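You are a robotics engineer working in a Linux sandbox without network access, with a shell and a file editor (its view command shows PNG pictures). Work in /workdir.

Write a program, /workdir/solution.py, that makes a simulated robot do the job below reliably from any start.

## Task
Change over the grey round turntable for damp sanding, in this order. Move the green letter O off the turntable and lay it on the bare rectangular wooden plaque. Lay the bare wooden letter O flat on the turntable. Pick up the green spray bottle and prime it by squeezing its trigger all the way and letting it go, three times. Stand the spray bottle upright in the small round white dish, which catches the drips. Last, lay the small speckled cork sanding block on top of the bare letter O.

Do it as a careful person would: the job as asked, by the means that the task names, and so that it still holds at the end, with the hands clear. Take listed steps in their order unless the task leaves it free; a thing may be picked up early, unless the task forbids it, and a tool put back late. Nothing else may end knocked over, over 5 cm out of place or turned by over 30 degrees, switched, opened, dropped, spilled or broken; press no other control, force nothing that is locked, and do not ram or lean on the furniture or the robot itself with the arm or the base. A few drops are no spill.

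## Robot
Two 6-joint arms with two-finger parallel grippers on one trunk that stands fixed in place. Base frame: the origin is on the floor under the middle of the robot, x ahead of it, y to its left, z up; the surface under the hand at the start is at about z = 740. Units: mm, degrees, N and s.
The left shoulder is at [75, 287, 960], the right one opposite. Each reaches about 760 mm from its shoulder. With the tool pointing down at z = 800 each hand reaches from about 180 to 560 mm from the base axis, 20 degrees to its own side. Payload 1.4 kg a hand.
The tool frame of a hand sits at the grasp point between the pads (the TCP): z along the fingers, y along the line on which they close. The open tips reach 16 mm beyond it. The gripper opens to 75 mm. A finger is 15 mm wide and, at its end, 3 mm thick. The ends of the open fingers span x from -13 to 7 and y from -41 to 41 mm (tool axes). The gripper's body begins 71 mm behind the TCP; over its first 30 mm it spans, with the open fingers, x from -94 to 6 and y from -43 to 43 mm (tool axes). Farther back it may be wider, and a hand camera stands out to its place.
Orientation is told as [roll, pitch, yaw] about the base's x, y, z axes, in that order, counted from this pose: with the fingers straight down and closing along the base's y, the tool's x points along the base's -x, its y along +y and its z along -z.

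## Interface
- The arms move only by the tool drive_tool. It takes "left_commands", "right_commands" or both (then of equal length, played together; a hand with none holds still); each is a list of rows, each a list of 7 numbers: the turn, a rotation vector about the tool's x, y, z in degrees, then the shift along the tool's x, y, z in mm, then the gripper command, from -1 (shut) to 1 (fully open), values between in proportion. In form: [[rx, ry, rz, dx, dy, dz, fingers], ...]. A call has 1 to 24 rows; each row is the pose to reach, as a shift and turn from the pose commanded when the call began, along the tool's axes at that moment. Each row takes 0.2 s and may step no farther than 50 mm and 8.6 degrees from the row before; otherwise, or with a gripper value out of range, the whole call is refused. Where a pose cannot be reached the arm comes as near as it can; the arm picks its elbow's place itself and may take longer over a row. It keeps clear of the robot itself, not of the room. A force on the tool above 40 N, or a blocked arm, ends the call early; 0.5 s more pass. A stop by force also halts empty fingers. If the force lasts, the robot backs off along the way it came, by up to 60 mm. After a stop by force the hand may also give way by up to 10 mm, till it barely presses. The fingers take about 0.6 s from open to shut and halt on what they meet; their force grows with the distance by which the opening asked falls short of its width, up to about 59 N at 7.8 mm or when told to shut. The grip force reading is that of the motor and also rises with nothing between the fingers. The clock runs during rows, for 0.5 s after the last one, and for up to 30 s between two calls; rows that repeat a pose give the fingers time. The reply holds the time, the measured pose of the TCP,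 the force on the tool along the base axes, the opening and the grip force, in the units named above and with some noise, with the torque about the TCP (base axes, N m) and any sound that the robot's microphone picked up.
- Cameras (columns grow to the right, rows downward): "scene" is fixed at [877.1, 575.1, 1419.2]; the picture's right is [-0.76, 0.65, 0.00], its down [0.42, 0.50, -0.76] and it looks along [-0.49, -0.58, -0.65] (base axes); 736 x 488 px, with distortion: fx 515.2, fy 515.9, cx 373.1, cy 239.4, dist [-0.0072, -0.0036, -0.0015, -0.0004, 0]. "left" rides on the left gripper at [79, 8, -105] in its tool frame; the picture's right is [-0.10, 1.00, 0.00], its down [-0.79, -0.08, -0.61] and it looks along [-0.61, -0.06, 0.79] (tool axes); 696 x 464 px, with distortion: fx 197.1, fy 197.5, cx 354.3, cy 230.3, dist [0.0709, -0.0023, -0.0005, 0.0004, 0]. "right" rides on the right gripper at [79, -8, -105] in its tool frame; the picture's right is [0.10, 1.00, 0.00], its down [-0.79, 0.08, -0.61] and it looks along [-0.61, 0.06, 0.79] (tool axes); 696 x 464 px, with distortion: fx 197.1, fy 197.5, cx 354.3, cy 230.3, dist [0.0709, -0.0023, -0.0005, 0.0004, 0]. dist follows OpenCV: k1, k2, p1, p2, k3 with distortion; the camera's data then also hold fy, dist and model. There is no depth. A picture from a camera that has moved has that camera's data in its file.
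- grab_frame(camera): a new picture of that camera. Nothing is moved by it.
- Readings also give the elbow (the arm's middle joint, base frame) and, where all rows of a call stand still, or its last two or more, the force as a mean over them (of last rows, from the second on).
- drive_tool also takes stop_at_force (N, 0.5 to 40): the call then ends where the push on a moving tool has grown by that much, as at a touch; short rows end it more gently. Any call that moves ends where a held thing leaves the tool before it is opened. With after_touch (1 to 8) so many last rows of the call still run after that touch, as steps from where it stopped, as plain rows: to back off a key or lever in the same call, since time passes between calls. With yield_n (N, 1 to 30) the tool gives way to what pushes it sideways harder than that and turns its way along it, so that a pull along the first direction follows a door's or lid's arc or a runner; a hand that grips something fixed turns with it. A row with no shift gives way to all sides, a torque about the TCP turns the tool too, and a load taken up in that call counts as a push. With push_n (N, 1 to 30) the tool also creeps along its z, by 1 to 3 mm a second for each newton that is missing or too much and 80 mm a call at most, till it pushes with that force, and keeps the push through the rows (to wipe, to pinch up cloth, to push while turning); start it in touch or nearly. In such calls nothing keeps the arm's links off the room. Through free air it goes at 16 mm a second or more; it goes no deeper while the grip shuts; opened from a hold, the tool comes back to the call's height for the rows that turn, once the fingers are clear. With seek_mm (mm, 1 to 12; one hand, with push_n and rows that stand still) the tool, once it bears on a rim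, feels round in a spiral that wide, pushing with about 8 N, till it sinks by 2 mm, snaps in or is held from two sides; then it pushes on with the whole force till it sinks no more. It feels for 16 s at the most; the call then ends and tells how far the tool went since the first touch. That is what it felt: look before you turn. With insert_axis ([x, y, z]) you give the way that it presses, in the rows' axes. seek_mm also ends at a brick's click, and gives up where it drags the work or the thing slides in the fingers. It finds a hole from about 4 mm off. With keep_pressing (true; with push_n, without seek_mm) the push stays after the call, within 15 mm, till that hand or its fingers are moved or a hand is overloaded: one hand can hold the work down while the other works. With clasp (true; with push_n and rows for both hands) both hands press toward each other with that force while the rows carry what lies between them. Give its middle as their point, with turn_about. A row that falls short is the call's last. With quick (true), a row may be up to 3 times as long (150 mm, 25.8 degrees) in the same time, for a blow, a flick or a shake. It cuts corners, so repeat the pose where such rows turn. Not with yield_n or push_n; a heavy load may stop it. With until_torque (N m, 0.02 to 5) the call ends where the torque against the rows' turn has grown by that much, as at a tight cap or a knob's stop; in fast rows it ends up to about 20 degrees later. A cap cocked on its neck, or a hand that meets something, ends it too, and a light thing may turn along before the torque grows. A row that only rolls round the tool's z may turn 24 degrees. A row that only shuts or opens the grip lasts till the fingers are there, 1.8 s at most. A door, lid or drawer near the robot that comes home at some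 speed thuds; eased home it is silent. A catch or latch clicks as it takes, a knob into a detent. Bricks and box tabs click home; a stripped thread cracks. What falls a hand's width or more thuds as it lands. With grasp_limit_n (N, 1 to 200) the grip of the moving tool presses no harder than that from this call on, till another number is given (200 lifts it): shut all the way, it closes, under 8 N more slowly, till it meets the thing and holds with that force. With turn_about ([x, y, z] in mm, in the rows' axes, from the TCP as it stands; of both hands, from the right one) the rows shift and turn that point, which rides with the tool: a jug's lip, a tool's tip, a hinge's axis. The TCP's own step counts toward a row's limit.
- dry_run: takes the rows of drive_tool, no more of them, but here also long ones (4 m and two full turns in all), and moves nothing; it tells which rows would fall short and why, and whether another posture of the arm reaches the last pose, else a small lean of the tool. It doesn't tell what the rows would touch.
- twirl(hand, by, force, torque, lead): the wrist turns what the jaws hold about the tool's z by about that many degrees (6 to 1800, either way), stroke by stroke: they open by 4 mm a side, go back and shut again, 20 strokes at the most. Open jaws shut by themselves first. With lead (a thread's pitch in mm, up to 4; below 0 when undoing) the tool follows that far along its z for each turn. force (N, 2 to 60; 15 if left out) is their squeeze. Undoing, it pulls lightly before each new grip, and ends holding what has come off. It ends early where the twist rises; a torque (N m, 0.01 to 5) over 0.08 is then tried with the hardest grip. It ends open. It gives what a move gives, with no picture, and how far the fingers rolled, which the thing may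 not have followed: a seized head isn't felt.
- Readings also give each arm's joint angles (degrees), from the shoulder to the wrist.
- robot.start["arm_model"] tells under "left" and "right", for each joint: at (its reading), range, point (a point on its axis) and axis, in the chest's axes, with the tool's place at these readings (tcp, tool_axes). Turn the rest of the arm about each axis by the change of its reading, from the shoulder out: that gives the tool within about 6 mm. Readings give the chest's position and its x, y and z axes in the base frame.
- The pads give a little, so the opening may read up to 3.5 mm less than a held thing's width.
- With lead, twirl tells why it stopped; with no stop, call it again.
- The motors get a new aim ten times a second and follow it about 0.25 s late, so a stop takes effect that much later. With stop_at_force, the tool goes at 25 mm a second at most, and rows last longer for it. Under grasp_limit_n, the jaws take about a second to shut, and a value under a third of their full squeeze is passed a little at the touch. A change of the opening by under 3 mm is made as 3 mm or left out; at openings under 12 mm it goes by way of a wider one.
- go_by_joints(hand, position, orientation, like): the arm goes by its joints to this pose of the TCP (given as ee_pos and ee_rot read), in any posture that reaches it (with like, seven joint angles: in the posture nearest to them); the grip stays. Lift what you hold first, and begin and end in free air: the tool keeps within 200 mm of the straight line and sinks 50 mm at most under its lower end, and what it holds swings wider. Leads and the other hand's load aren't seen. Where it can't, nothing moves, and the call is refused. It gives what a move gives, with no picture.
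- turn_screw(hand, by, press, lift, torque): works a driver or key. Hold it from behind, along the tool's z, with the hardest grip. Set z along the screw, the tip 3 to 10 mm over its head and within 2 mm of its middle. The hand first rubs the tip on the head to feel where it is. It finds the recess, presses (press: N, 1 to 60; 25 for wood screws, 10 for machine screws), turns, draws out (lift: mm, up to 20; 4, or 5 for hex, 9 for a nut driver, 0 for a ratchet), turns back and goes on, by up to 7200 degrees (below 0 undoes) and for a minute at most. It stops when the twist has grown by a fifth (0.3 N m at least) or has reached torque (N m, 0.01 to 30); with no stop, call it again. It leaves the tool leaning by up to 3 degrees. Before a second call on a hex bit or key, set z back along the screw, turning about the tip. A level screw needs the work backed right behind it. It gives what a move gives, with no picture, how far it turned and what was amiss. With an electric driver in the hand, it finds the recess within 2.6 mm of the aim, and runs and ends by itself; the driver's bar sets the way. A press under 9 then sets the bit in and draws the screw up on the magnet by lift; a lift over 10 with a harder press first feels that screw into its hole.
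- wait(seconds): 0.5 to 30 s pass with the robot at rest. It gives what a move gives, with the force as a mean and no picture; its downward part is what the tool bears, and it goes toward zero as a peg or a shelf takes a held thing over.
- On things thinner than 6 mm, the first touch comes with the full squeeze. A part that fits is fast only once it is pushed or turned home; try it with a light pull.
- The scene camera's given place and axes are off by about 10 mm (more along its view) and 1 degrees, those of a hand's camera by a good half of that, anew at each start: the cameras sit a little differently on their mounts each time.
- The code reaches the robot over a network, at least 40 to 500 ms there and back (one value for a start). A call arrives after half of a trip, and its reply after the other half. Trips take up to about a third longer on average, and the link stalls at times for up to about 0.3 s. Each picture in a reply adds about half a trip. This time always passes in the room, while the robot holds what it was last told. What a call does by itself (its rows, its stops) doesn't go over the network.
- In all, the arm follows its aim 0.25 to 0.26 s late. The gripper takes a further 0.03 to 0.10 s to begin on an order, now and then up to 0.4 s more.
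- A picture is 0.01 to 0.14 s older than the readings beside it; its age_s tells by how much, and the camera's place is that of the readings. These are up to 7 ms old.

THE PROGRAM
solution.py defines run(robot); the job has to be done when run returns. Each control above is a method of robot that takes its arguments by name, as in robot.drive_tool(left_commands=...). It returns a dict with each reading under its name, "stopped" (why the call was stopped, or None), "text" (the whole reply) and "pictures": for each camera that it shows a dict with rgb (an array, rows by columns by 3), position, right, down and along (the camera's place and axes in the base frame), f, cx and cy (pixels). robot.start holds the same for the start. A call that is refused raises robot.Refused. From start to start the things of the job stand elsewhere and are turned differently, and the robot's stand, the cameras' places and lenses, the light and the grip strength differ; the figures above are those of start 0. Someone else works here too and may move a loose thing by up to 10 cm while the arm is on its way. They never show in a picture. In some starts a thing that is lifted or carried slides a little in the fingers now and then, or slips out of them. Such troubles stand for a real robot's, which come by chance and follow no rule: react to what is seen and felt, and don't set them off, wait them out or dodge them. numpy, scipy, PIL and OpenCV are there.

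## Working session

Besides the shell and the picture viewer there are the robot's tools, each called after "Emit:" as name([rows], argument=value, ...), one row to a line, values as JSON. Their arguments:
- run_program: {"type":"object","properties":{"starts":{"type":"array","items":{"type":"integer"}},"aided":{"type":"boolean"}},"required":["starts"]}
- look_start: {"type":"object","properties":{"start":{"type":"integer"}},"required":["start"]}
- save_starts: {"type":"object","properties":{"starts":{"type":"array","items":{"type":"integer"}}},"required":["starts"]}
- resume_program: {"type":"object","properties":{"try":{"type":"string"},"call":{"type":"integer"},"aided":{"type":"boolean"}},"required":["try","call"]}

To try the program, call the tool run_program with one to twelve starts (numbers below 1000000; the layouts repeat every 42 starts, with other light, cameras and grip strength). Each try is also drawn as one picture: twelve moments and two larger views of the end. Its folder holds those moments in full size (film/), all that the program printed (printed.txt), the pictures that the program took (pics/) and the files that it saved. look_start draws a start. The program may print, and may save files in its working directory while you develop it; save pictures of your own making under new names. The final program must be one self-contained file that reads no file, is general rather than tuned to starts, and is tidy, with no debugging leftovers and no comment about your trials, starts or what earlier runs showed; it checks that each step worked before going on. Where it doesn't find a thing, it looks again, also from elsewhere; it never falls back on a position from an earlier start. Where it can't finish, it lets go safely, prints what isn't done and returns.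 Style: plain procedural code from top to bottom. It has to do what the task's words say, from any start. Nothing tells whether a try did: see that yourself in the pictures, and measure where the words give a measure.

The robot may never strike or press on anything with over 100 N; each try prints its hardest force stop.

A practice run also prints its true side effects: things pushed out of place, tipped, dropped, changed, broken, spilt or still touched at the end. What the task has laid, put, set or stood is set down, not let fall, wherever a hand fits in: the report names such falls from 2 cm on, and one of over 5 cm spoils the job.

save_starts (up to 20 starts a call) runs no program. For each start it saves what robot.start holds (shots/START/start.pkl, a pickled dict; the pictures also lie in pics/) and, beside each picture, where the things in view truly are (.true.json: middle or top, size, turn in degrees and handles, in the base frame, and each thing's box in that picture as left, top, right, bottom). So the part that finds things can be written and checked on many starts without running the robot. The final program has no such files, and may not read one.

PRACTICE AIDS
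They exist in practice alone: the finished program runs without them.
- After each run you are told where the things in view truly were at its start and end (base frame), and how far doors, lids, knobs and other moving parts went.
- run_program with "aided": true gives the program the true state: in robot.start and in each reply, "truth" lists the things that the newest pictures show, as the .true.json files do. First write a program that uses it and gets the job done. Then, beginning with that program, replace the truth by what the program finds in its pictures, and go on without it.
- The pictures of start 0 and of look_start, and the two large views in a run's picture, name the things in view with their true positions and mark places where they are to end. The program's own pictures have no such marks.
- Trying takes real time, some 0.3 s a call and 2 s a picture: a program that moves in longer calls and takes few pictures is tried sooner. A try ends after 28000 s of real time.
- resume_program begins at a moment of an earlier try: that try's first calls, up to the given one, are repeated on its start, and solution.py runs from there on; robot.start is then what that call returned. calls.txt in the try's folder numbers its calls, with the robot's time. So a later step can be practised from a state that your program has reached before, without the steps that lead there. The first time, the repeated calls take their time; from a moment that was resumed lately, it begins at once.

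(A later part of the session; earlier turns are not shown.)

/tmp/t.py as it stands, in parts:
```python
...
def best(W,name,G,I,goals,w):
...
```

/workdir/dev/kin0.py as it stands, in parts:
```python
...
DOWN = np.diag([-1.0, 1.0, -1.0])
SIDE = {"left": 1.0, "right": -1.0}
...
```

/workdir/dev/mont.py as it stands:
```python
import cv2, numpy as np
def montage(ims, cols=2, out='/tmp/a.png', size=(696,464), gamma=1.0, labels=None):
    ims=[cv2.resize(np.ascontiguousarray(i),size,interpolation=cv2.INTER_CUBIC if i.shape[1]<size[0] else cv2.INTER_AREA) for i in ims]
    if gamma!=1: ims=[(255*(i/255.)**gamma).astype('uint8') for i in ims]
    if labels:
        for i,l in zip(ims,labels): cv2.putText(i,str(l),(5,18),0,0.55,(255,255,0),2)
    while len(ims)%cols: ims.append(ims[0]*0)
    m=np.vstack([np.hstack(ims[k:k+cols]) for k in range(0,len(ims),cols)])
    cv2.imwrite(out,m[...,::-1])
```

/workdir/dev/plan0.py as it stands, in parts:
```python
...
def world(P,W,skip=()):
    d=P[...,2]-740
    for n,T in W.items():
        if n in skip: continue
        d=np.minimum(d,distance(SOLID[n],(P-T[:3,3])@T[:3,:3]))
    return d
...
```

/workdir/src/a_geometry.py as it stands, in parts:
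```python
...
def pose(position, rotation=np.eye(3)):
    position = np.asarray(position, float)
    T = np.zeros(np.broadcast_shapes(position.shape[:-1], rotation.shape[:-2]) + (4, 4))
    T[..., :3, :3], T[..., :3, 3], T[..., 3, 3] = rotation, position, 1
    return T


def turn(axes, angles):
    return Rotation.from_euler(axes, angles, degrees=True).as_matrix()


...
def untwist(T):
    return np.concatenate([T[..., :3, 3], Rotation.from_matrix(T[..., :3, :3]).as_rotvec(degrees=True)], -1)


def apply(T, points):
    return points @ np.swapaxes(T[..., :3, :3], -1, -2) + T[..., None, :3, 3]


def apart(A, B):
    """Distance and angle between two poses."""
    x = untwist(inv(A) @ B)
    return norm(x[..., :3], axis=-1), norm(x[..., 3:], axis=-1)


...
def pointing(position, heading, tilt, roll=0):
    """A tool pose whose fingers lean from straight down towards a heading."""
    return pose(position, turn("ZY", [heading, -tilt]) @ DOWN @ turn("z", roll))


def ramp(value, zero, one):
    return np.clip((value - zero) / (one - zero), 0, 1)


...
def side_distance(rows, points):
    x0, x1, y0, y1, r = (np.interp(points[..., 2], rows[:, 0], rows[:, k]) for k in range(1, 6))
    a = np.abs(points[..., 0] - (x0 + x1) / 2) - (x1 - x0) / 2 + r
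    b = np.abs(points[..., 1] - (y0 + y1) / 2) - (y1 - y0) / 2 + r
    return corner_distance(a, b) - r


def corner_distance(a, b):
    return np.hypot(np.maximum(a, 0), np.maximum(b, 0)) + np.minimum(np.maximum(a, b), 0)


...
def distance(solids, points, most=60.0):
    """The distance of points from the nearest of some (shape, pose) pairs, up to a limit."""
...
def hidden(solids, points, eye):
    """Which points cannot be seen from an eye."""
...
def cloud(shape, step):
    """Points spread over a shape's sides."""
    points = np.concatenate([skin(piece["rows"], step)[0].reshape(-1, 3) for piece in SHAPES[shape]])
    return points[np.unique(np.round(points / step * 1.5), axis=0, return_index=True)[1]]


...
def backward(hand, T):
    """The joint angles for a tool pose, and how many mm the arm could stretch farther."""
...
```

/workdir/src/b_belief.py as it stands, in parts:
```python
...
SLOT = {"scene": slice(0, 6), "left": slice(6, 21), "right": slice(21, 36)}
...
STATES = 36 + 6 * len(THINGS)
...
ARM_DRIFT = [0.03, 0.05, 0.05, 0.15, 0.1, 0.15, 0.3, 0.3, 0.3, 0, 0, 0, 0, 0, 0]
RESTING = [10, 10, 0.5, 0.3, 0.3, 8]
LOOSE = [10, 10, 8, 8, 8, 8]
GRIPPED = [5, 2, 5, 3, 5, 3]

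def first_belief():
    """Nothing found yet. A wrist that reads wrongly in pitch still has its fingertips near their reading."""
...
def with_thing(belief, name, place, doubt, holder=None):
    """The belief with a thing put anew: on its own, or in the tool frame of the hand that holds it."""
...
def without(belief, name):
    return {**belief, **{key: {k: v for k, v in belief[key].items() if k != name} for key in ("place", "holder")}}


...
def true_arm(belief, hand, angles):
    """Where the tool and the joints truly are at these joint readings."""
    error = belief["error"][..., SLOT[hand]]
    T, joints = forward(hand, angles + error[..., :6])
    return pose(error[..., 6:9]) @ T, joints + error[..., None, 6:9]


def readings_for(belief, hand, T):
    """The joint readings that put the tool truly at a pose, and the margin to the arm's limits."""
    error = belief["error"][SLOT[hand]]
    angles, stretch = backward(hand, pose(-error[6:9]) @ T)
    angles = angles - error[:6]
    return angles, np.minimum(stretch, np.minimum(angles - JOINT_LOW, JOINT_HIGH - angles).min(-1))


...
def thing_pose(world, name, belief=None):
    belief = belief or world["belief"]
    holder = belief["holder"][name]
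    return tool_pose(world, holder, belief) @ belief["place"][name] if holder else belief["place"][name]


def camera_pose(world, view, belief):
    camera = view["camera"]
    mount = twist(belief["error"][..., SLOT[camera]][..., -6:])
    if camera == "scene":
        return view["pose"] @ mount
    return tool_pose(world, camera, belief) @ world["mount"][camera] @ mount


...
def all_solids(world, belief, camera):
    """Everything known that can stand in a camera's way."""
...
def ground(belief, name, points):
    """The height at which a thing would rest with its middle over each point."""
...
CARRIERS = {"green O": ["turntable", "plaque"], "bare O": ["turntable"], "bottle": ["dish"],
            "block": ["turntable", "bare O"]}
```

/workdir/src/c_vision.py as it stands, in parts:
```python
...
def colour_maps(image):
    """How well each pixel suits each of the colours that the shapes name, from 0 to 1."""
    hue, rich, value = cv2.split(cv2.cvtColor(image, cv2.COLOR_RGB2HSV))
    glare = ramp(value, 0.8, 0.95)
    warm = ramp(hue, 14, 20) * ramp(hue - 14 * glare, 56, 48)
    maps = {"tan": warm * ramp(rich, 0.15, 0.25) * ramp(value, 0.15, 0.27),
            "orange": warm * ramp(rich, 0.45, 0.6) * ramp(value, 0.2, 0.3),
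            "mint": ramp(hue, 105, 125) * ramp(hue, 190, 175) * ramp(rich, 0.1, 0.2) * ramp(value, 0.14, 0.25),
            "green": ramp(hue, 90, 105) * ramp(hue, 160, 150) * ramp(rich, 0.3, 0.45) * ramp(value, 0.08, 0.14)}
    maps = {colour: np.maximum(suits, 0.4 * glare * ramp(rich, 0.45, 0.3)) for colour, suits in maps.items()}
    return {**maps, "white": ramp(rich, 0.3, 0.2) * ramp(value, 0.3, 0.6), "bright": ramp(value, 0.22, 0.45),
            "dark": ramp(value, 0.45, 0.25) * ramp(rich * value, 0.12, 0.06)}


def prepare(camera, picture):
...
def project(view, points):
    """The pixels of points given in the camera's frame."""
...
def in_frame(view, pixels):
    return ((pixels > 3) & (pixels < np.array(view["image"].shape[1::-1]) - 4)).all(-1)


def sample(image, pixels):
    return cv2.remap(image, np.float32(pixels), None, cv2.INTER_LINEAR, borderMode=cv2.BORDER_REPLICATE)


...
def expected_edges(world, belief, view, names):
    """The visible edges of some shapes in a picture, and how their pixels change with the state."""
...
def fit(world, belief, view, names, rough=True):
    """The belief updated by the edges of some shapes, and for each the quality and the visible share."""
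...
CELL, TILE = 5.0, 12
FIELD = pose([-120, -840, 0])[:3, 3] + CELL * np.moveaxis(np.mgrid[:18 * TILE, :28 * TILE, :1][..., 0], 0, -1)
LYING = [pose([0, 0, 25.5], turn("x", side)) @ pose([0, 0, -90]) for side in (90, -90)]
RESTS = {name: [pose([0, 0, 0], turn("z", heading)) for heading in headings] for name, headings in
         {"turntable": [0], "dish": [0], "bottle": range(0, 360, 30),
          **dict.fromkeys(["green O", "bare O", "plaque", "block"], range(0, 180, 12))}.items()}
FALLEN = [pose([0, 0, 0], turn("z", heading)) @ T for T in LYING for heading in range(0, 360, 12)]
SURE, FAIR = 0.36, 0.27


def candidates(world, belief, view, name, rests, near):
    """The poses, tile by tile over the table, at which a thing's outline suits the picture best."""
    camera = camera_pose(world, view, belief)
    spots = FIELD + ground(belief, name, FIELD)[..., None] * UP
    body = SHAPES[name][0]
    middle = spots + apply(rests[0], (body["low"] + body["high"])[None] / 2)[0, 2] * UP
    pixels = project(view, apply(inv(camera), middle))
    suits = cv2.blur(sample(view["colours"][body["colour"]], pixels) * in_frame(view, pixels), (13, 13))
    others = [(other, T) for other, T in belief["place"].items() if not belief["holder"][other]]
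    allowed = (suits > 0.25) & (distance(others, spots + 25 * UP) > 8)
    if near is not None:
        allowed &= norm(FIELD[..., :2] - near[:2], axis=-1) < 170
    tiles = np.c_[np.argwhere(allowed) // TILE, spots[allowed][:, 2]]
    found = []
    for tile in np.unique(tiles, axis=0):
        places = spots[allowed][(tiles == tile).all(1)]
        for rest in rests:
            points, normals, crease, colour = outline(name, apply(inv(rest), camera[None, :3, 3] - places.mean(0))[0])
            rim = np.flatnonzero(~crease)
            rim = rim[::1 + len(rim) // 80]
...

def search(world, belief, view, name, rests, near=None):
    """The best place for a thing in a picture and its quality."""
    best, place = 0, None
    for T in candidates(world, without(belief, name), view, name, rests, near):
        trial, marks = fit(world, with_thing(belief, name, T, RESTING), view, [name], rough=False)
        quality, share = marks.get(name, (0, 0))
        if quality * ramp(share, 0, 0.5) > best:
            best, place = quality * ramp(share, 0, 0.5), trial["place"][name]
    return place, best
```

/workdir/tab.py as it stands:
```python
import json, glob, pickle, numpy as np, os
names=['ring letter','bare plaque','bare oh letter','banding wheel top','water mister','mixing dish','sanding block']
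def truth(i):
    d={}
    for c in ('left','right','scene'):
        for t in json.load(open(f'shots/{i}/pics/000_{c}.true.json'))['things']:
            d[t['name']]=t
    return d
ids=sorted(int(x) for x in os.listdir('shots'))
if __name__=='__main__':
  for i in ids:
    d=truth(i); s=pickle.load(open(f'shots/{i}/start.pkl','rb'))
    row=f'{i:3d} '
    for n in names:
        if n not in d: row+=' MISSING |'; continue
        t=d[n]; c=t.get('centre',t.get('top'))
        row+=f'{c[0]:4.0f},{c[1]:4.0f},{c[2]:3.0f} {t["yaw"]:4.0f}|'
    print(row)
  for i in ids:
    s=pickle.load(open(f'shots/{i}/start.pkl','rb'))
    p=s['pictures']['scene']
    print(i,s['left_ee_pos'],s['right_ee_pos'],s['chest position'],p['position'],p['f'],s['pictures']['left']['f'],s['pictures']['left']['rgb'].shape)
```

View /tmp/a.png

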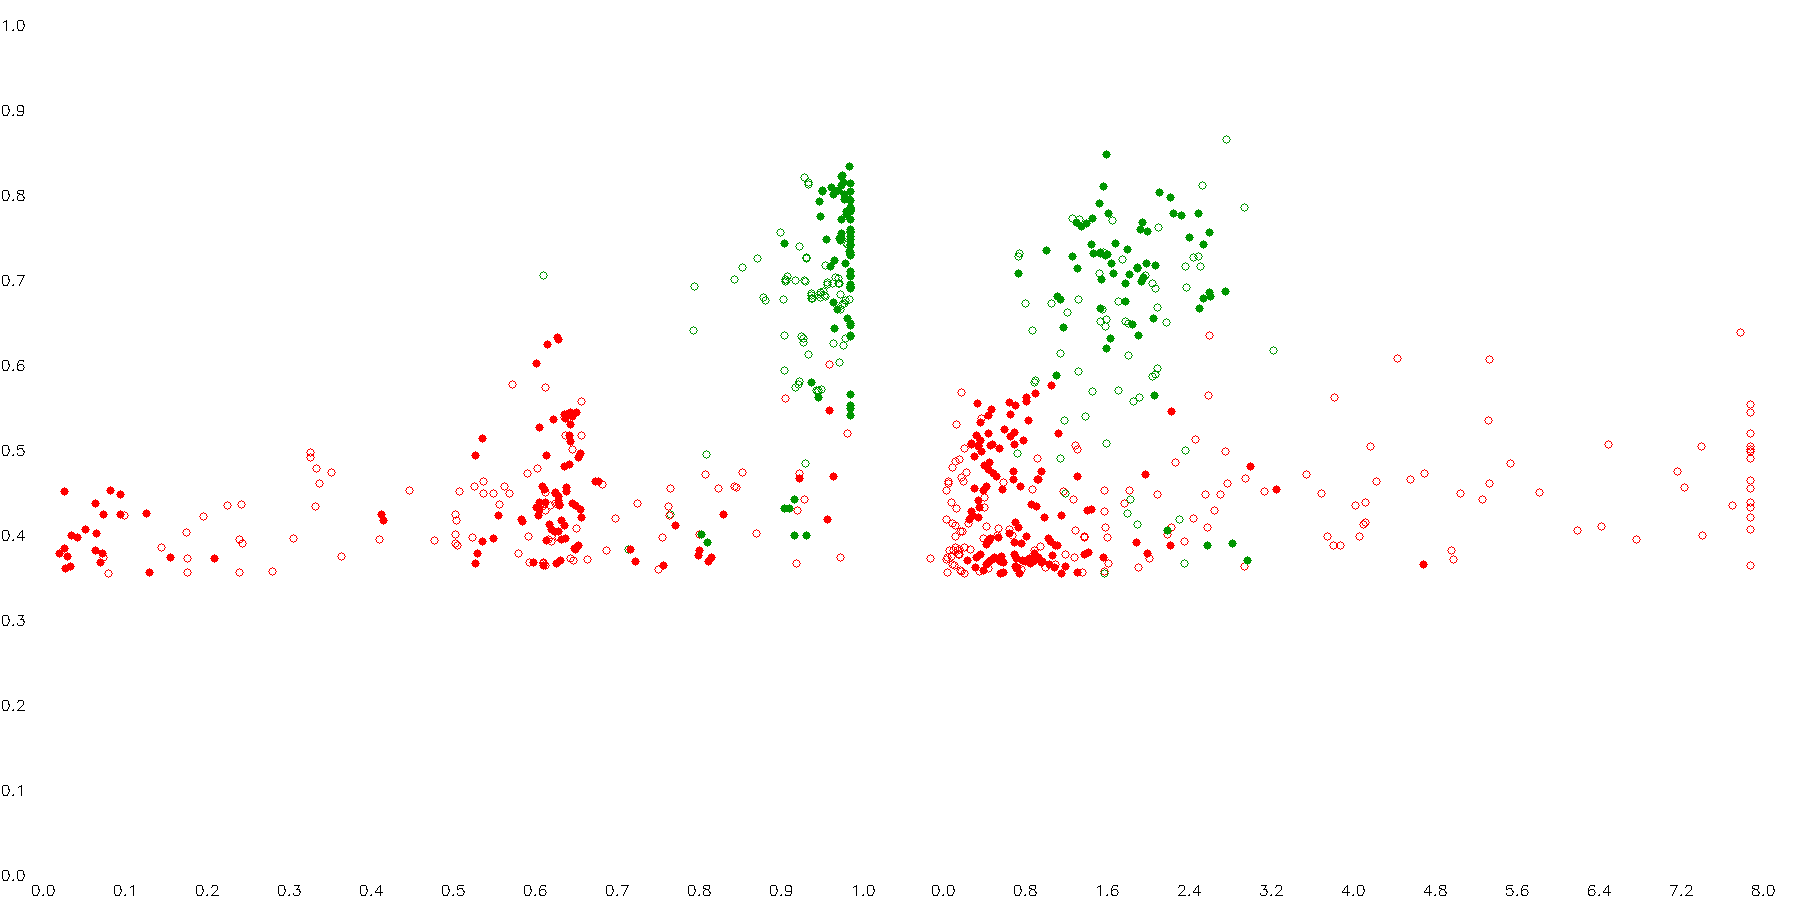

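```bash
cd /workdir; python - <<'E'
s=open('src/c_vision.py').read()
s=s.replace('''"dark": ramp(value, 0.45, 0.25) * ramp(rich * value, 0.12, 0.06)}''','''"dark": ramp(value, 0.55, 0.4) * ramp(rich * value, 0.12, 0.07)}''')
s=s.replace('SURE, FAIR = 0.36, 0.27\n','''SURE = {"turntable": 0.38, "green O": 0.42, "bottle": 0.33, "bare O": 0.47, "dish": 0.46, "plaque": 0.48, "block": 0.48}
COARSEST = 4.0  # mm a pixel, beyond which a picture is not searched
''')
s=s.replace('''    allowed = (suits > 0.25) & (distance(others, spots + 25 * UP) > 8)
''','''    allowed = (suits > 0.25) & (distance(others, spots + 25 * UP) > 8)
    allowed &= norm(spots - camera[:3, 3], axis=-1) < COARSEST * view["focal"][0]
''')
a=s.index('def search(')
s=s[:a]+'''def face_quality(world, belief, view, name):
    """Tells the plaque and the block from letters of the same wood colour: a plain and a speckled top."""
    if name not in ("plaque", "block"):
        return 1
    body, camera = SHAPES[name][0], camera_pose(world, view, belief)
    points = (FIELD[:37, :37] - FIELD[18, 18]).reshape(-1, 3) + body["high"][2] * UP
    points = apply(thing_pose(world, name, belief), points[side_distance(body["rows"], points) < -6])
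    pixels = project(view, apply(inv(camera), points))
    pixels = pixels[in_frame(view, pixels) & ~hidden(all_solids(world, belief, view["camera"]), points, camera[:3, 3])]
    if len(pixels) < 20:
        return 0.8
    blur = max(1.2, 2.5 * view["focal"][0] / norm(camera[:3, 3] - points.mean(0)))
    sharp, smooth = (sample(image, pixels[None])[0] for image in (view["image"], cv2.GaussianBlur(view["image"], (0, 0), blur)))
    usual = np.median(smooth, 0)
    even = np.mean(norm(smooth - usual, axis=1) < 0.15 * norm(usual))
    speckle = np.median(np.abs(sharp - smooth).mean(1)) / smooth.mean()
    return (0.3 + 0.7 * ramp(even, 0.4, 0.85)) * (0.65 + 0.35 * ramp(speckle, 0.004, 0.011) if name == "block" else 1)


def try_place(world, belief, view, name, T, doubt, rough=False):
    """A thing fitted to a picture from a guess: how good the fit is, and its place."""
    trial, marks = fit(world, with_thing(belief, name, T, doubt, belief["holder"].get(name)), view, [name], rough)
    quality, share = marks.get(name, (0, 0))
    return quality * ramp(share, 0, 0.35) * face_quality(world, trial, view, name), trial["place"][name]


def search(world, belief, view, name, anywhere):
    """The best fit of a thing where it is believed to be, else around there or all over the table."""
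    found = [(0, None)]
    place = belief["place"].get(name)
    if belief["holder"].get(name):
        for sag in (0, -12, 12, -25, 25):
            found.append(try_place(world, belief, view, name, pose([0, 0, 0], turn("y", sag)) @ place, GRIPPED, True))
            if found[-1][0] > SURE[name] + 0.1:
                break
        return max(found, key=lambda item: item[0])
    if place is not None:
        found.append(try_place(world, belief, view, name, place, RESTING, True))
    near = None if anywhere or place is None else place[:3, 3]
    for rests in [RESTS[name]] + [FALLEN] * (name == "bottle" and name in world["touched"]):
        if max(quality for quality, _ in found) < SURE[name] + 0.12:
            for T in candidates(world, without(belief, name), view, name, rests, near):
                found.append(try_place(world, belief, view, name, T, RESTING))
    return max(found, key=lambda item: item[0])


def study(world, view, wanted=(), anywhere=False):
    """Updates the belief by a picture, finds anew what has moved, and returns the things recognised."""
    camera, belief = view["camera"], world["belief"]
    drift = np.zeros(STATES)
    if camera in SIDE:
        world["angles"][camera] = backward(camera, view["pose"] @ inv(world["mount"][camera]))[0]
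    for hand in SIDE:
        drift[SLOT[hand]] = np.multiply(ARM_DRIFT, min(1, 0.2 + np.abs(world["angles"][hand] - world["last angles"][hand]).max() / 25))
        world["last angles"][hand] = world["angles"][hand]
    for name, holder in belief["holder"].items():
        drift[SLOT[name]] = GRIP_DRIFT if holder else REST_DRIFT
    belief = {**belief, "cov": belief["cov"] + np.diag(drift ** 2)}
    fitted, marks = fit(world, belief, view, [*belief["place"], "finger", "thumb"])
    good = [name for name, (quality, _) in marks.items() if quality > 0.75 * SURE.get(name, 0.25)]
    belief = fitted if len(good) == len(marks) else fit(world, belief, view, good)[0]
    seen = []
    for name in THINGS:
        quality, share = marks.get(name, (0, 0))
        quality *= ramp(share, 0, 0.35) * (face_quality(world, fitted, view, name) if share else 0)
        if name in wanted or (share > 0.6 and quality < SURE[name]):
            better, place = search(world, belief, view, name, anywhere and name in wanted)
            if better > max(SURE[name], quality + 0.08):
                holder = belief["holder"].get(name)
                belief = with_thing(belief, name, place, GRIPPED if holder else NEWLY_FOUND, holder)
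                belief = fit(world, belief, view, [name], rough=False)[0]
                quality, world["witnesses"][name] = better, set()
        if quality > 0.8 * SURE[name]:
            seen.append(name)
        if quality > SURE[name]:
            world["witnesses"][name].add(camera)
    world["belief"] = belief
    return seen


def carve(world, view):
    """Strikes from the map of other things' places whatever this picture shows as bare table."""
    belief, camera = world["belief"], camera_pose(world, view, world["belief"])
    points = FIELD + (TABLE + 16) * UP
    pixels = project(view, apply(inv(camera), points))
    free = in_frame(view, pixels) & (sample(view["colours"]["dark"], pixels) > 0.5) & world["clutter"]
    free &= norm(points - camera[:3, 3], axis=-1) < COARSEST * view["focal"][0]
    free[free] = ~hidden(all_solids(world, belief, view["camera"]), points[free], camera[:3, 3])
    world["clutter"] &= ~free


def chart_clutter(world):
    """Turns that map, less the job's own things, into distances."""
    clutter = world["clutter"].copy()
    for name, T in world["belief"]["place"].items():
        clutter &= side_distance(SHAPES[name][0]["rows"], apply(inv(T), FIELD + (T[2, 3] + 27) * UP)) > 9
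    clutter = cv2.morphologyEx(np.uint8(clutter), cv2.MORPH_OPEN, np.ones((3, 3)))
    world["clutter gap"] = CELL * (cv2.distanceTransform(1 - clutter, cv2.DIST_L2, 5) - cv2.distanceTransform(clutter, cv2.DIST_L2, 5) - 0.5)
'''
open('src/c_vision.py','w').write(s)
s=open('src/b_belief.py').read()
s=s.replace('''LOOSE = [10, 10, 8, 8, 8, 8]
GRIPPED = [5, 2, 5, 3, 5, 3]''','''NEWLY_FOUND = [30, 30, 0.5, 0.3, 0.3, 20]
REST_DRIFT = [0.4, 0.4, 0, 0, 0, 0.3]
GRIPPED = [5, 2, 5, 3, 5, 3]
GRIP_DRIFT = [1, 0.3, 1, 0.5, 1.5, 0.5]''')
open('src/b_belief.py','w').write(s)
E
cat > src/d_plan.py <<'E'


# ---------------------------------------------------------------- clearance
# For planning, a hand is a set of balls in its tool frame: x, y, z, radius and the gap it likes.

HAND_BALLS = ([(88, y, -126, 14, 25) for y in (-7, 7)] + [(55, 0, -127, 10, 25), (20, 0, -127, 12, 25)]
              + [(-44, 0, z, 32, 30) for z in (-125, -160, -195)]
              + [(x, y, -82, 24, 25) for x in (-12, -45, -78) for y in (-27, 27)])
FINGER_BALLS = [(-8, 12, -50, 15, 15), (-40, 12, -52, 15, 15), (-70, 12, -58, 15, 15), (-3, 6, -25, 9, 10),
                (-28, 6, -26, 9, 10), (1, 3, -6, 5, 7), (-15, 3, -4, 5, 7), (2, 2, 11, 4, 6), (-5, 2, 7, 4, 6)]
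ARM_BALLS = [(0.6, 40), (1, 48), (1.25, 42), (1.5, 40), (1.75, 40), (2, 42), (2.5, 42), (3, 42)]
CLUTTER_TOP = TABLE + 36
HOVER = 60
LOADS = {name: cloud(name, 22) for name in THINGS}


def balls(belief, hand, angles, opening):
    """The middles, radii and wanted gaps of the balls that stand for a hand and its arm."""
    T, joints = true_arm(belief, hand, angles)
    own = np.array(HAND_BALLS + [(x, side * (y + opening / 2), *rest) for x, y, *rest in FINGER_BALLS for side in (-1, 1)])
    along, radii = np.array(ARM_BALLS).T
    shares = np.maximum(0, 1 - np.abs(along[:, None] - np.arange(4)))
    return (np.concatenate([apply(T, own[:, :3]), shares @ joints], -2),
            np.r_[own[:, 3], radii], np.r_[own[:, 4], np.full(len(radii), 35)])


def obstacles(world, *ignored):
    belief = world["belief"]
    return [("stand", np.eye(4))] + [(name, T) for name, T in belief["place"].items()
                                     if name not in ignored and not belief["holder"][name]]


def clutter_gap(world, points):
    cell = np.clip(np.rint((points[..., :2] - FIELD[0, 0, :2]) / CELL), 0, np.array(FIELD.shape[:2]) - 1).astype(int)
    return corner_distance(world["clutter gap"][cell[..., 0], cell[..., 1]], points[..., 2] - CLUTTER_TOP)


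def arm_gaps(world, hand, angles, opening, solids):
    """For each ball its gap to known things, table and own arm, its gap to other things, and the gap it likes."""
    points, radii, wanted = balls(world["belief"], hand, angles, opening)
    known = np.minimum(distance(solids, points, 85), points[..., 2] - TABLE)
    count = len(HAND_BALLS)
    shoulder = np.array([60, 300 * SIDE[hand], 900])
    for own in (shoulder, shoulder + 60 * UP, (shoulder + 2 * points[..., -8:-7, :]) / 3, points[..., -8:-7, :]):
        known[..., :count] = np.minimum(known[..., :count], norm(points[..., :count, :] - own, axis=-1) - 45)
    return known - radii, clutter_gap(world, points) - radii, wanted


def posture_cost(world, hand, poses, opening, solids, way=HOVER * UP):
    """What it costs in reach and clearance to bring a tool to each pose from a way off; inf if it can't."""
    flat = poses.reshape(-1, 4, 4)
    way = np.broadcast_to(way, poses.shape[:-2] + (3,)).reshape(-1, 3)
    cost = np.zeros(len(flat))
    for share in (0, 1):
        live = np.flatnonzero(np.isfinite(cost))
        angles, margin = readings_for(world["belief"], hand, pose(share * way[live]) @ flat[live])
        cost[live] = np.maximum(cost[live], np.where(margin > 2, 6 * ramp(margin, 22, 2) ** 2, np.inf))
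        live, angles = live[margin > 2], angles[margin > 2]
        for part_of in np.array_split(np.arange(len(live)), 1 + len(live) // 20000):
            known, other, wanted = arm_gaps(world, hand, angles[part_of], opening, solids)
            tight = np.where(known > 1.5, 10 * ramp(known, wanted, 2) ** 2, np.inf).max(-1, initial=0)
            tight += 12 * (ramp(other, 0.6 * wanted, -6) ** 2).max(-1, initial=0)
            cost[live[part_of]] += tight * (1 - 0.6 * share)
    return cost.reshape(poses.shape[:-2])


def resting_cost(world, name, poses, solids, wanted):
    """What it costs in clearance to lower a thing to each pose."""
    points = apply(poses, LOADS[name])
    known = np.min([distance(solids, points + height * UP, wanted).min(-1) for height in (2, 25, 50)], 0)
    other = clutter_gap(world, points).min(-1)
    return np.where(known > 2, 12 * ramp(known, wanted, 0) ** 2, np.inf) + 14 * ramp(other, 0.6 * wanted, -8) ** 2


# ---------------------------------------------------------------- grasps and goals

def pinch(point, heading, tilt, depth):
    """The tool pose that sinks the pads to a depth round a point of a top face, and their length there."""
    T = pointing([0, 0, 0], heading, tilt)
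    pad = apply(T, PAD)
    sunk = pad[:, 2] < pad[:, 2].min() + depth
    forwards = np.array([np.cos(np.radians(heading)), np.sin(np.radians(heading)), 0])
    span = pad[sunk] @ forwards
    return pose(point - forwards * (span.min() + span.max()) / 2 - (pad[:, 2].min() + depth) * UP) @ T, np.ptp(span)


PAD = np.array([(x, 0, z + 1) for z in np.arange(-45, 14.5) for x in (6, np.interp(z, *np.array(FINGER).T[:2]))])
TILTS = (-15, 0, 15, 27, 36, 42, 47, 52, 56, 60, 64)


def letter_grasps():
    """Across the wall of an O, with one finger in its hole. The straight sides hold best."""
    places = [((37, y), 90, 58 - 2 * abs(y), 0) for y in (-11, 0, 11)]
    places += [((37.5 * np.cos(np.radians(a)), 21 + 37 * np.sin(np.radians(a))), 90 + a, 29, 2.5) for a in range(18, 180, 18)]
    for (x, y), heading, room, cost in places:
        for side in (1, -1):
            for back in (0, 180):
                for tilt in TILTS:
                    for depth, shallow in ((21, 0), (15, 1.5)):
                        T, length = pinch([side * x, side * y, 31], heading + back, tilt, depth)
                        if length < room:
                            yield T, cost + shallow + 1.5 * ramp(abs(tilt - 20), 20, 45)


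def block_grasps():
    for x in (-25, -12, 0, 12, 25):
        for heading in (0, 180):
            for tilt in TILTS:
                for depth, shallow in ((20, 0), (14, 1.5)):
                    yield pinch([x, 0, 30], heading, tilt, depth)[0], (x / 18) ** 2 + shallow + ramp(abs(tilt - 20), 20, 45)


def bottle_grasps():
    """Across the head, which leaves the trigger and the collar free for the other hand."""
    for x in (-14, -2, 10):
        for heading in (0, 180):
            for tilt in range(-10, 76, 5):
                yield pinch([x, 0, 223], heading, tilt, 25)[0], ((x + 2) / 10) ** 2 + 2 * ramp(abs(tilt - 30), 15, 45)


def neck_grasps():
    """For a bottle that lies on its side."""
    for T in LYING:
        for heading in (90, -90):
            for tilt in (-30, -15, 0, 15):
                yield inv(T) @ pinch(apply(T, np.array([[0, 0, 158]]))[0] + 13 * UP, heading, tilt, 27)[0], 0


def gather(grasps):
    return tuple(np.array(column) for column in zip(*grasps))


GRASPS = {"green O": gather(letter_grasps()), "bare O": gather(letter_grasps()), "block": gather(block_grasps()),
          "bottle": gather(bottle_grasps()), "fallen bottle": gather(neck_grasps())}
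WIDTHS = {"green O": 36, "bare O": 36, "block": 62, "bottle": 26}
OPENINGS = {"green O": 64, "bare O": 64, "block": 75, "bottle": 70}


def upright(T):
    return T[2, 2] > np.cos(np.radians(20))


def goals(world, name, target, step):
    """The poses in which a thing may end on its target, with what each costs."""
    base = world["belief"]["place"][target]
    if target == "plaque":
        along, across = np.arange(-36, 37, 12 * step / 10), np.arange(-39, 40, 3)
    else:
        along = across = {"turntable": [-30, -15, 0, 15, 30], "bare O": [-10, 0, 10], "dish": [0]}[target]
    x, y, heading = np.meshgrid(along, across, np.arange(0, 360, step), indexing="ij")
    poses = base @ pose(np.stack([x, y, 0 * x + TOPS[target]], -1), turn("z", heading.ravel()).reshape(x.shape + (3, 3)))
    crooked = {"plaque": 7 * ramp(np.abs(heading % 180 - 90), 0, 45), "bare O": ramp(np.abs(heading % 180 - 90), 0, 45)}
    cost = (x ** 2 + y ** 2) / {"plaque": 100, "turntable": 200}.get(target, 40) + crooked.get(target, 0)
    cost = cost + resting_cost(world, name, poses, obstacles(world, name, target, *CARRIERS.get(target, ())), 10)
    keep = np.isfinite(cost) & (np.argsort(np.argsort(cost, 1), 1) < 3) & (cost < cost.min() + 25)
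    return poses[keep], cost[keep]


def free_spots(world, name, solids):
    """Poses among the job's things at which a thing can be put down for a while, with their costs."""
    belief = world["belief"]
    hull = cv2.convexHull(np.float32(world["first places"]))
    places = np.array([p for p in FIELD[::7, ::7].reshape(-1, 3) if cv2.pointPolygonTest(hull, tuple(p[:2]), True) > -20])
    places = np.vstack([places + TABLE * UP, thing_pose(world, name)[:3, 3] * [1, 1, 0]])
    places[-1, 2] = ground(belief, name, places[-1:])[0]
    poses = pose(places[:, None], turn("z", np.arange(0, 360 if name == "bottle" else 180, 22.5)))
    cost = resting_cost(world, name, poses, solids, 30)
    if places[-1, 2] > TABLE + 40:
        cost[-1] = 0
    return poses[cost < 6], cost[cost < 6]


def plan(world, name, ends, ignored=()):
    """The cheapest way to bring a thing to one of some poses, at once or by way of a free spot.

    Returns the cost, the hand, its grasp and the spot to go to first, if any.
    """
    now, solids, opening = world["belief"]["place"][name], obstacles(world, name, *ignored), OPENINGS[name]
    grasps, grasp_cost = GRASPS[name]
    first, first_cost = GRASPS[name if upright(now) or name != "bottle" else "fallen bottle"]
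    first_cost = first_cost + sum(8 * ramp(np.max(np.divide(apart(first, failed), [[25]] * 2), 0), 1, 0)
                                  for failed in world["failed grasps"].get(name, ()))
    taking = {hand: first_cost + posture_cost(world, hand, now @ first, opening, solids) for hand in SIDE}

    def leaving(hand, holds):
        return (posture_cost(world, hand, ends[0] @ holds[:, None], opening - 12, solids) + ends[1]).min(1, initial=np.inf)

    options = [(np.inf, None, None, None)]
    for hand in SIDE:
        able = np.flatnonzero(taking[hand] < taking[hand].min() + 25)
        if len(able) and first is grasps:
            total = taking[hand][able] + leaving(hand, grasps[able])
            options.append((total.min(), hand, grasps[able[total.argmin()]], None))
    if min(option[0] for option in options) > ends[1].min(initial=0) + REGRASP + 4:
        spots, spot_cost = free_spots(world, name, solids)
        onwards = np.full(len(spots), np.inf)
        for hand in SIDE:
            rest = grasp_cost + leaving(hand, grasps)
            able = np.argsort(rest)[:60]
            total = posture_cost(world, hand, spots[:, None] @ grasps[able], opening, solids) + rest[able]
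            onwards = np.minimum(onwards, total.min(1))
        useful = np.argsort(onwards + spot_cost)[:150]
        for hand in SIDE if len(useful) else ():
            able = np.argsort(taking[hand])[:200]
            total = posture_cost(world, hand, spots[useful, None] @ first[able], opening, solids) + taking[hand][able]
            total += (onwards + spot_cost)[useful, None] + REGRASP
            spot, grasp = np.unravel_index(total.argmin(), total.shape)
            options.append((total.min(), hand, first[able[grasp]], spots[useful[spot]]))
    return min(options, key=lambda option: option[0])


REGRASP = 8
E
cat > dev/load.py <<'E'
import sys,pickle,time,glob,os; sys.path.insert(0,'dev'); sys.path.insert(0,'.')
exec(compile(''.join(open(f).read() for f in sorted(glob.glob('/workdir/src/[a-f]_*.py'))),'all','exec'))
from tab import truth, ids
from mont import montage
np.set_printoptions(precision=1,suppress=True,linewidth=200)
NAMES={'green O':'ring letter','bare O':'bare oh letter','plaque':'bare plaque','block':'sanding block','dish':'mixing dish','turntable':'banding wheel top','bottle':'water mister'}
def true_poses(things):
    d={t['name']:t for t in things}; out={}
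    for k,n in NAMES.items():
        if n not in d: continue
        t=d[n]; c=t.get('centre',t.get('top'))
        out[k]=pose([c[0],c[1],t['foot_top_z'][0] if 'foot_top_z' in t else 740],turn('z',t['yaw']))
    if 'bottle' in out: out['bottle']=out['bottle']@pose([8.7,0,0])
    return out
def rpose(r,hand): return pose(r[hand+'_ee_pos'],turn('xyz',r[hand+'_ee_rot'])@DOWN)
def mkworld(s):
    w={'belief':first_belief(),'angles':{h:backward(h,rpose(s,h))[0] for h in SIDE},'width':{h:s[h+'_width'] for h in SIDE}}
    w['mount']={h:inv(rpose(s,h))@prepare(h,s['pictures'][h])['pose'] for h in SIDE}
    w.update({'last angles':dict(w['angles']),'touched':set(),'witnesses':{n:set() for n in THINGS},'clutter':np.ones(FIELD.shape[:2],bool),'failed grasps':{}})
    return w
def perr(name,T,U):
    d=T[:3,3]-U[:3,3]; a=untwist(inv(U)@T)[5]; p={'bottle':360}.get(name,180)
    return norm(d), 0 if name in('dish','turntable') else (a+p/2)%p-p/2
def draw(w,b,v,rgb,names,zoom=2):
    im=cv2.resize(rgb,None,fx=zoom,fy=zoom,interpolation=cv2.INTER_CUBIC)
    e=expected_edges(w,b,v,names)
    if e:
      for p,c in zip(e['pixel'],e['crease']): cv2.circle(im,tuple(int(x) for x in np.round(((p+.5)*zoom-.5)*16)),14,(0,0,255) if c else (255,0,0),-1,cv2.LINE_AA,4)
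    return im
E
cat > dev/t7.py <<'E'
import sys; sys.path.insert(0,'dev')
from load import *
def job(i):
    s=pickle.load(open(f'shots/{i}/start.pkl','rb')); w=mkworld(s); W=true_poses(truth(i).values()); t=time.time()
    V=[prepare(c,s['pictures'][c]) for c in ('scene','left','right')]
    for v in V: study(w,v,[n for n in THINGS if len(w['witnesses'][n])<2 and (v is V[0] or not w['witnesses'][n])],True)
    for v in V: carve(w,v)
    chart_clutter(w); P=w['belief']['place']; w['first places']=[T[:2,3] for T in P.values()]
    pickle.dump(w,open(f'/tmp/w{i}.pkl','wb'))
    return f'{i:2d} '+'|'.join(f'{n[:3]} {len(w["witnesses"][n])} '+('%3.0f %3.0f'%perr(n,P[n],W[n]) if n in P and n in W else '   -   ') for n in THINGS)+f' {w["belief"]["error"][[9,12,24,27]]} {time.time()-t:.0f}s'
if __name__=='__main__':
    from multiprocessing import Pool
    for l in Pool(2).imap(job,ids): print(l)
E
export OMP_NUM_THREADS=1; time python dev/t7.py
```

```text
 0 tur 2   5   0|gre 1   5  -0|bot 3   4   1|bar 3   6  -1|dis 1   2   0|pla 2   4   0|blo 3   5  -0 [ -7.9 -38.2  -1.1  -4.5] 9s
 1 tur 2   7   0|gre 2   7   1|bot 3   8   0|bar 3   7  -0|dis 2  10   0|pla 3   8  -0|blo 3   8   1 [-1.3 -8.7 -0.9 -8.5] 9s
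 2 tur 2   7   0|gre 1   7  -0|bot 1   9  -0|bar 3   5   1|dis 1   8   0|pla 3   8   1|blo 2   6  -0 [  0.8   3.4  -4.  -12.5] 8s
 3 tur 1   8   0|gre 1   8  -0|bot 2   8  -1|bar 3  10  -0|dis 2   7   0|pla 2   8   0|blo 3   9   0 [1.8 5.1 1.5 2. ] 7s
 4 tur 1    -   |gre 1   2  -1|bot 3   3   1|bar 3   1  -0|dis 1   7   0|pla 2   3  -0|blo 3   2  -0 [ 4.1 17.8  5.2 21.1] 13s
 5 tur 1   3   0|gre 2   6   1|bot 2   6  -1|bar 3   8  -1|dis 2   5   0|pla 2   5   0|blo 3   7  -1 [ 1.  -0.7  1.3 -1.4] 8s
 6 tur 3   5   0|gre 2   4   1|bot 2   6   1|bar 3   4   1|dis 3   7   0|pla 2   6   0|blo 2   5   1 [  3.    8.4  -5.4 -27.7] 8s
 7 tur 2   2   0|gre 3   2  -0|bot 2   2  -2|bar 3   2  -0|dis 3   2   0|pla 2   1  -0|blo 3   2  -0 [0.7 1.8 1.  2. ] 8s
 8 tur 2   2   0|gre 2   1   1|bot 1   3   1|bar 3   3  -0|dis 2   3   0|pla 2   2   0|blo 3   3   1 [ 0.6  1.2  3.1 10.3] 8s
 9 tur 2   4   0|gre 2   4  -1|bot 3   4   0|bar 3   3  -1|dis 1   7   0|pla 3   4  -0|blo 3   2  -1 [-1.  -3.5  1.1 -0.1] 7s
10 tur 2   3   0|gre 1   2  -0|bot 2   4   2|bar 3   3  -1|dis 1   3   0|pla 2   3  -0|blo 3   3  -0 [0.5 1.3 0.7 2. ] 7s
11 tur 2   1   0|gre 2   2  -0|bot 3   1   0|bar 3   2   0|dis 1   6   0|pla 3   2  -0|blo 3   2  -0 [1.  1.9 1.  2.8] 8s
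12 tur 2  15   0|gre 2  12  -0|bot 1  29   5|bar 3   9   1|dis 0    -   |pla 2  16   0|blo 1  12  -0 [-1.3 -9.4  1.3  6.7] 10s
13 tur 1   6   0|gre 2   2   0|bot 1   1   2|bar 3   1  -0|dis 1   2   0|pla 3   2   0|blo 3   1  -0 [ -5.3 -23.6  -3.  -14.3] 9s
14 tur 1   3   0|gre 1   3   2|bot 1   7   3|bar 3   2   0|dis 1   7   0|pla 3   5   0|blo 3   4   0 [-1.3 -7.6 -0.7 -3.2] 8s
15 tur 3   7   0|gre 2   7  -0|bot 2   7  -0|bar 3   6  -0|dis 1   7   0|pla 2   7  -0|blo 3   7   0 [  0.6   2.8  -5.  -17.4] 10s
16 tur 2   4   0|gre 2   5  -0|bot 3   5   1|bar 3   6   0|dis 2   5   0|pla 2   5   1|blo 2   7   1 [ 4.5 19.4  1.4  1.9] 8s
17 tur 2   8   0|gre 1   8   1|bot 3   6   2|bar 3   7  -0|dis 1   5   0|pla 3   6   0|blo 3   6  -0 [ 0.6  2.4  4.3 21.8] 8s
18 tur 2   6   0|gre 1   5   1|bot 3   4  -2|bar 3   5   0|dis 1   7   0|pla 2   6  -0|blo 3   4  -1 [ 1.1 -1.3 -0.7 -8.9] 9s
19 tur 1   2   0|gre 1   2  -0|bot 2   2   2|bar 3   1   1|dis 2   1   0|pla 2   2  -0|blo 2   2  -0 [-1.  -5.2  0.6  1.6] 8s
20 tur 1   4   0|gre 2   2   0|bot 2   2   1|bar 3   2  -0|dis 2   3   0|pla 3   3  -0|blo 3   1  -1 [ 1.2  4.7  2.6 10.3] 7s
21 tur 1   6   0|gre 2   5  -0|bot 2   5   1|bar 2   7  -0|dis 2   7   0|pla 2   5  -0|blo 2   7   0 [1.3 0.6 0.  0. ] 8s
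22 tur 2   4   0|gre 2   5  -1|bot 3   3   1|bar 3   5  -0|dis 2   5   0|pla 1   4   0|blo 3   4   0 [1.4 4.5 1.  5.7] 7s
23 tur 1   7   0|gre 2   4  -2|bot 2   6  -0|bar 3   7  -0|dis 2   3   0|pla 2   2  -0|blo 3   4  -0 [2.5 6.7 1.4 3.4] 8s
24 tur 2    -   |gre 1   2   1|bot 3   2  -0|bar 3   1  -0|dis 2   3   0|pla 3   3   0|blo 2   2  -0 [  0.9   2.6  -3.1 -15.4] 10s
25 tur 3   3   0|gre 2   3   0|bot 3   4  -1|bar 3   4   1|dis 2   3   0|pla 3   2   0|blo 3   4  -0 [ -2.6 -12.3   1.   -0.1] 10s
26 tur 2   1   0|gre 0    -   |bot 2   4  -2|bar 2   6  -1|dis 2   5   0|pla 1   4  -0|blo 2   6   0 [ -1.7 -11.6  -0.3   0.8] 14s
27 tur 1   4   0|gre 1   3   1|bot 3   6  -2|bar 3   3   0|dis 2   7   0|pla 2   4   1|blo 3   5   1 [ 0.3 -2.4  0.6  1.7] 9s
29 tur 2   6   0|gre 1   4   0|bot 3   6  -2|bar 3   4  -0|dis 2   6   0|pla 1   6  -0|blo 3   5  -0 [1.5 5.4 1.3 5. ] 8s
30 tur 2   3   0|gre 2   3  -0|bot 2   3  -2|bar 3   3   0|dis 2   3   0|pla 1   3   0|blo 3   3   0 [ 0.8  3.2  1.9 10.1] 10s
31 tur 2   4   0|gre 2   3  -1|bot 2   6  -1|bar 3   6   0|dis 2   6   0|pla 2   3   1|blo 2   6  -1 [ -0.8  -1.9  -4.1 -19.8] 8s
32 tur 1   7   0|gre 2   5   1|bot 2   4   0|bar 3   3   0|dis 2   5   0|pla 3   6   1|blo 3   2  -0 [  0.9   2.9  -3.4 -14.2] 7s
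33 tur 1  11   0|gre 2   6   0|bot 1   3  -2|bar 2   6   0|dis 1   4   0|pla 2   5   1|blo 2   5   0 [-1.5 -4.4 -0.  -0. ] 10s
34 tur 3   3   0|gre 2   3  -0|bot 3   3  -1|bar 3   4  -1|dis 1   2   0|pla 2   2   0|blo 3   4   0 [ -3.5 -19.8  -0.7  -2.1] 9s
35 tur 2   5   0|gre 3   4   1|bot 1   5   4|bar 2   2   0|dis 2   6   0|pla 2   5   1|blo 3   3   1 [0.8 0.8 1.5 5.9] 9s
36 tur 2   5   0|gre 1   5   1|bot 2   4   1|bar 1   5   1|dis 3   5   0|pla 2   6  -0|blo 2   4  -0 [ 1.8  7.4  0.8 -0.2] 7s
37 tur 1   2   0|gre 0    -   |bot 2   6  -0|bar 3   4  -1|dis 1   7   0|pla 2   3  -1|blo 3   2  -0 [ -1.7  -7.8  -4.2 -23.4] 9s
38 tur 1   7   0|gre 1   5  -1|bot 3   6   2|bar 3   4   0|dis 1   6   0|pla 2   7  -0|blo 2   4   1 [-1.6 -9.3  1.4  3.9] 8s
39 tur 3   7   0|gre 2   6   1|bot 3   6   2|bar 2   5   0|dis 2   7   0|pla 1   8   1|blo 3   5   1 [ 0.2  5.6 -1.2 -5.8] 15s
40 tur 1   8   0|gre 1   5   0|bot 2   5   1|bar 3   5  -0|dis 2   4   0|pla 2   5   0|blo 3   5   0 [-0.5  3.2 -0.5 -6.3] 9s
41 tur 1   3   0|gre 2   6   0|bot 1  11   1|bar 2   6   0|dis 2  10   0|pla 1   8  -0|blo 2   8   1 [ 2.6  3.9 -0.  -0. ] 7s
42 tur 1   5   0|gre 3   4  -0|bot 2   1   1|bar 3   3  -1|dis 1   3   0|pla 3   3  -0|blo 3   1  -1 [ -7.6 -28.   -0.5  -3.6] 9s
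43 tur 1   6   0|gre 2   1   1|bot 2   3   1|bar 3   1   0|dis 2   4   0|pla 3   3  -0|blo 3   2   1 [-0.4 -5.6 -0.4 -4. ] 10s
84 tur 1   3   0|gre 2   5   1|bot 2   7  -2|bar 3   7  -0|dis 1 1069   0|pla 3   4  -0|blo 3   7  -0 [ -7.4 -34.3  -0.9  -8.7] 10s
85 tur 1   8   0|gre 3   1   0|bot 2   2   1|bar 3   3  -0|dis 2   2   0|pla 3   1  -1|blo 3   3   0 [-0.5 -0.3 -0.5 -6.9] 10s
86 tur 2   6   0|gre 1   5  -0|bot 1   6  -2|bar 3   6   0|dis 1   4   0|pla 3   6   0|blo 2   7  -1 [  0.8  -0.9  -4.1 -23.5] 8s
real	3m27.756s
user	6m45.680s
sys	0m0.746s
```

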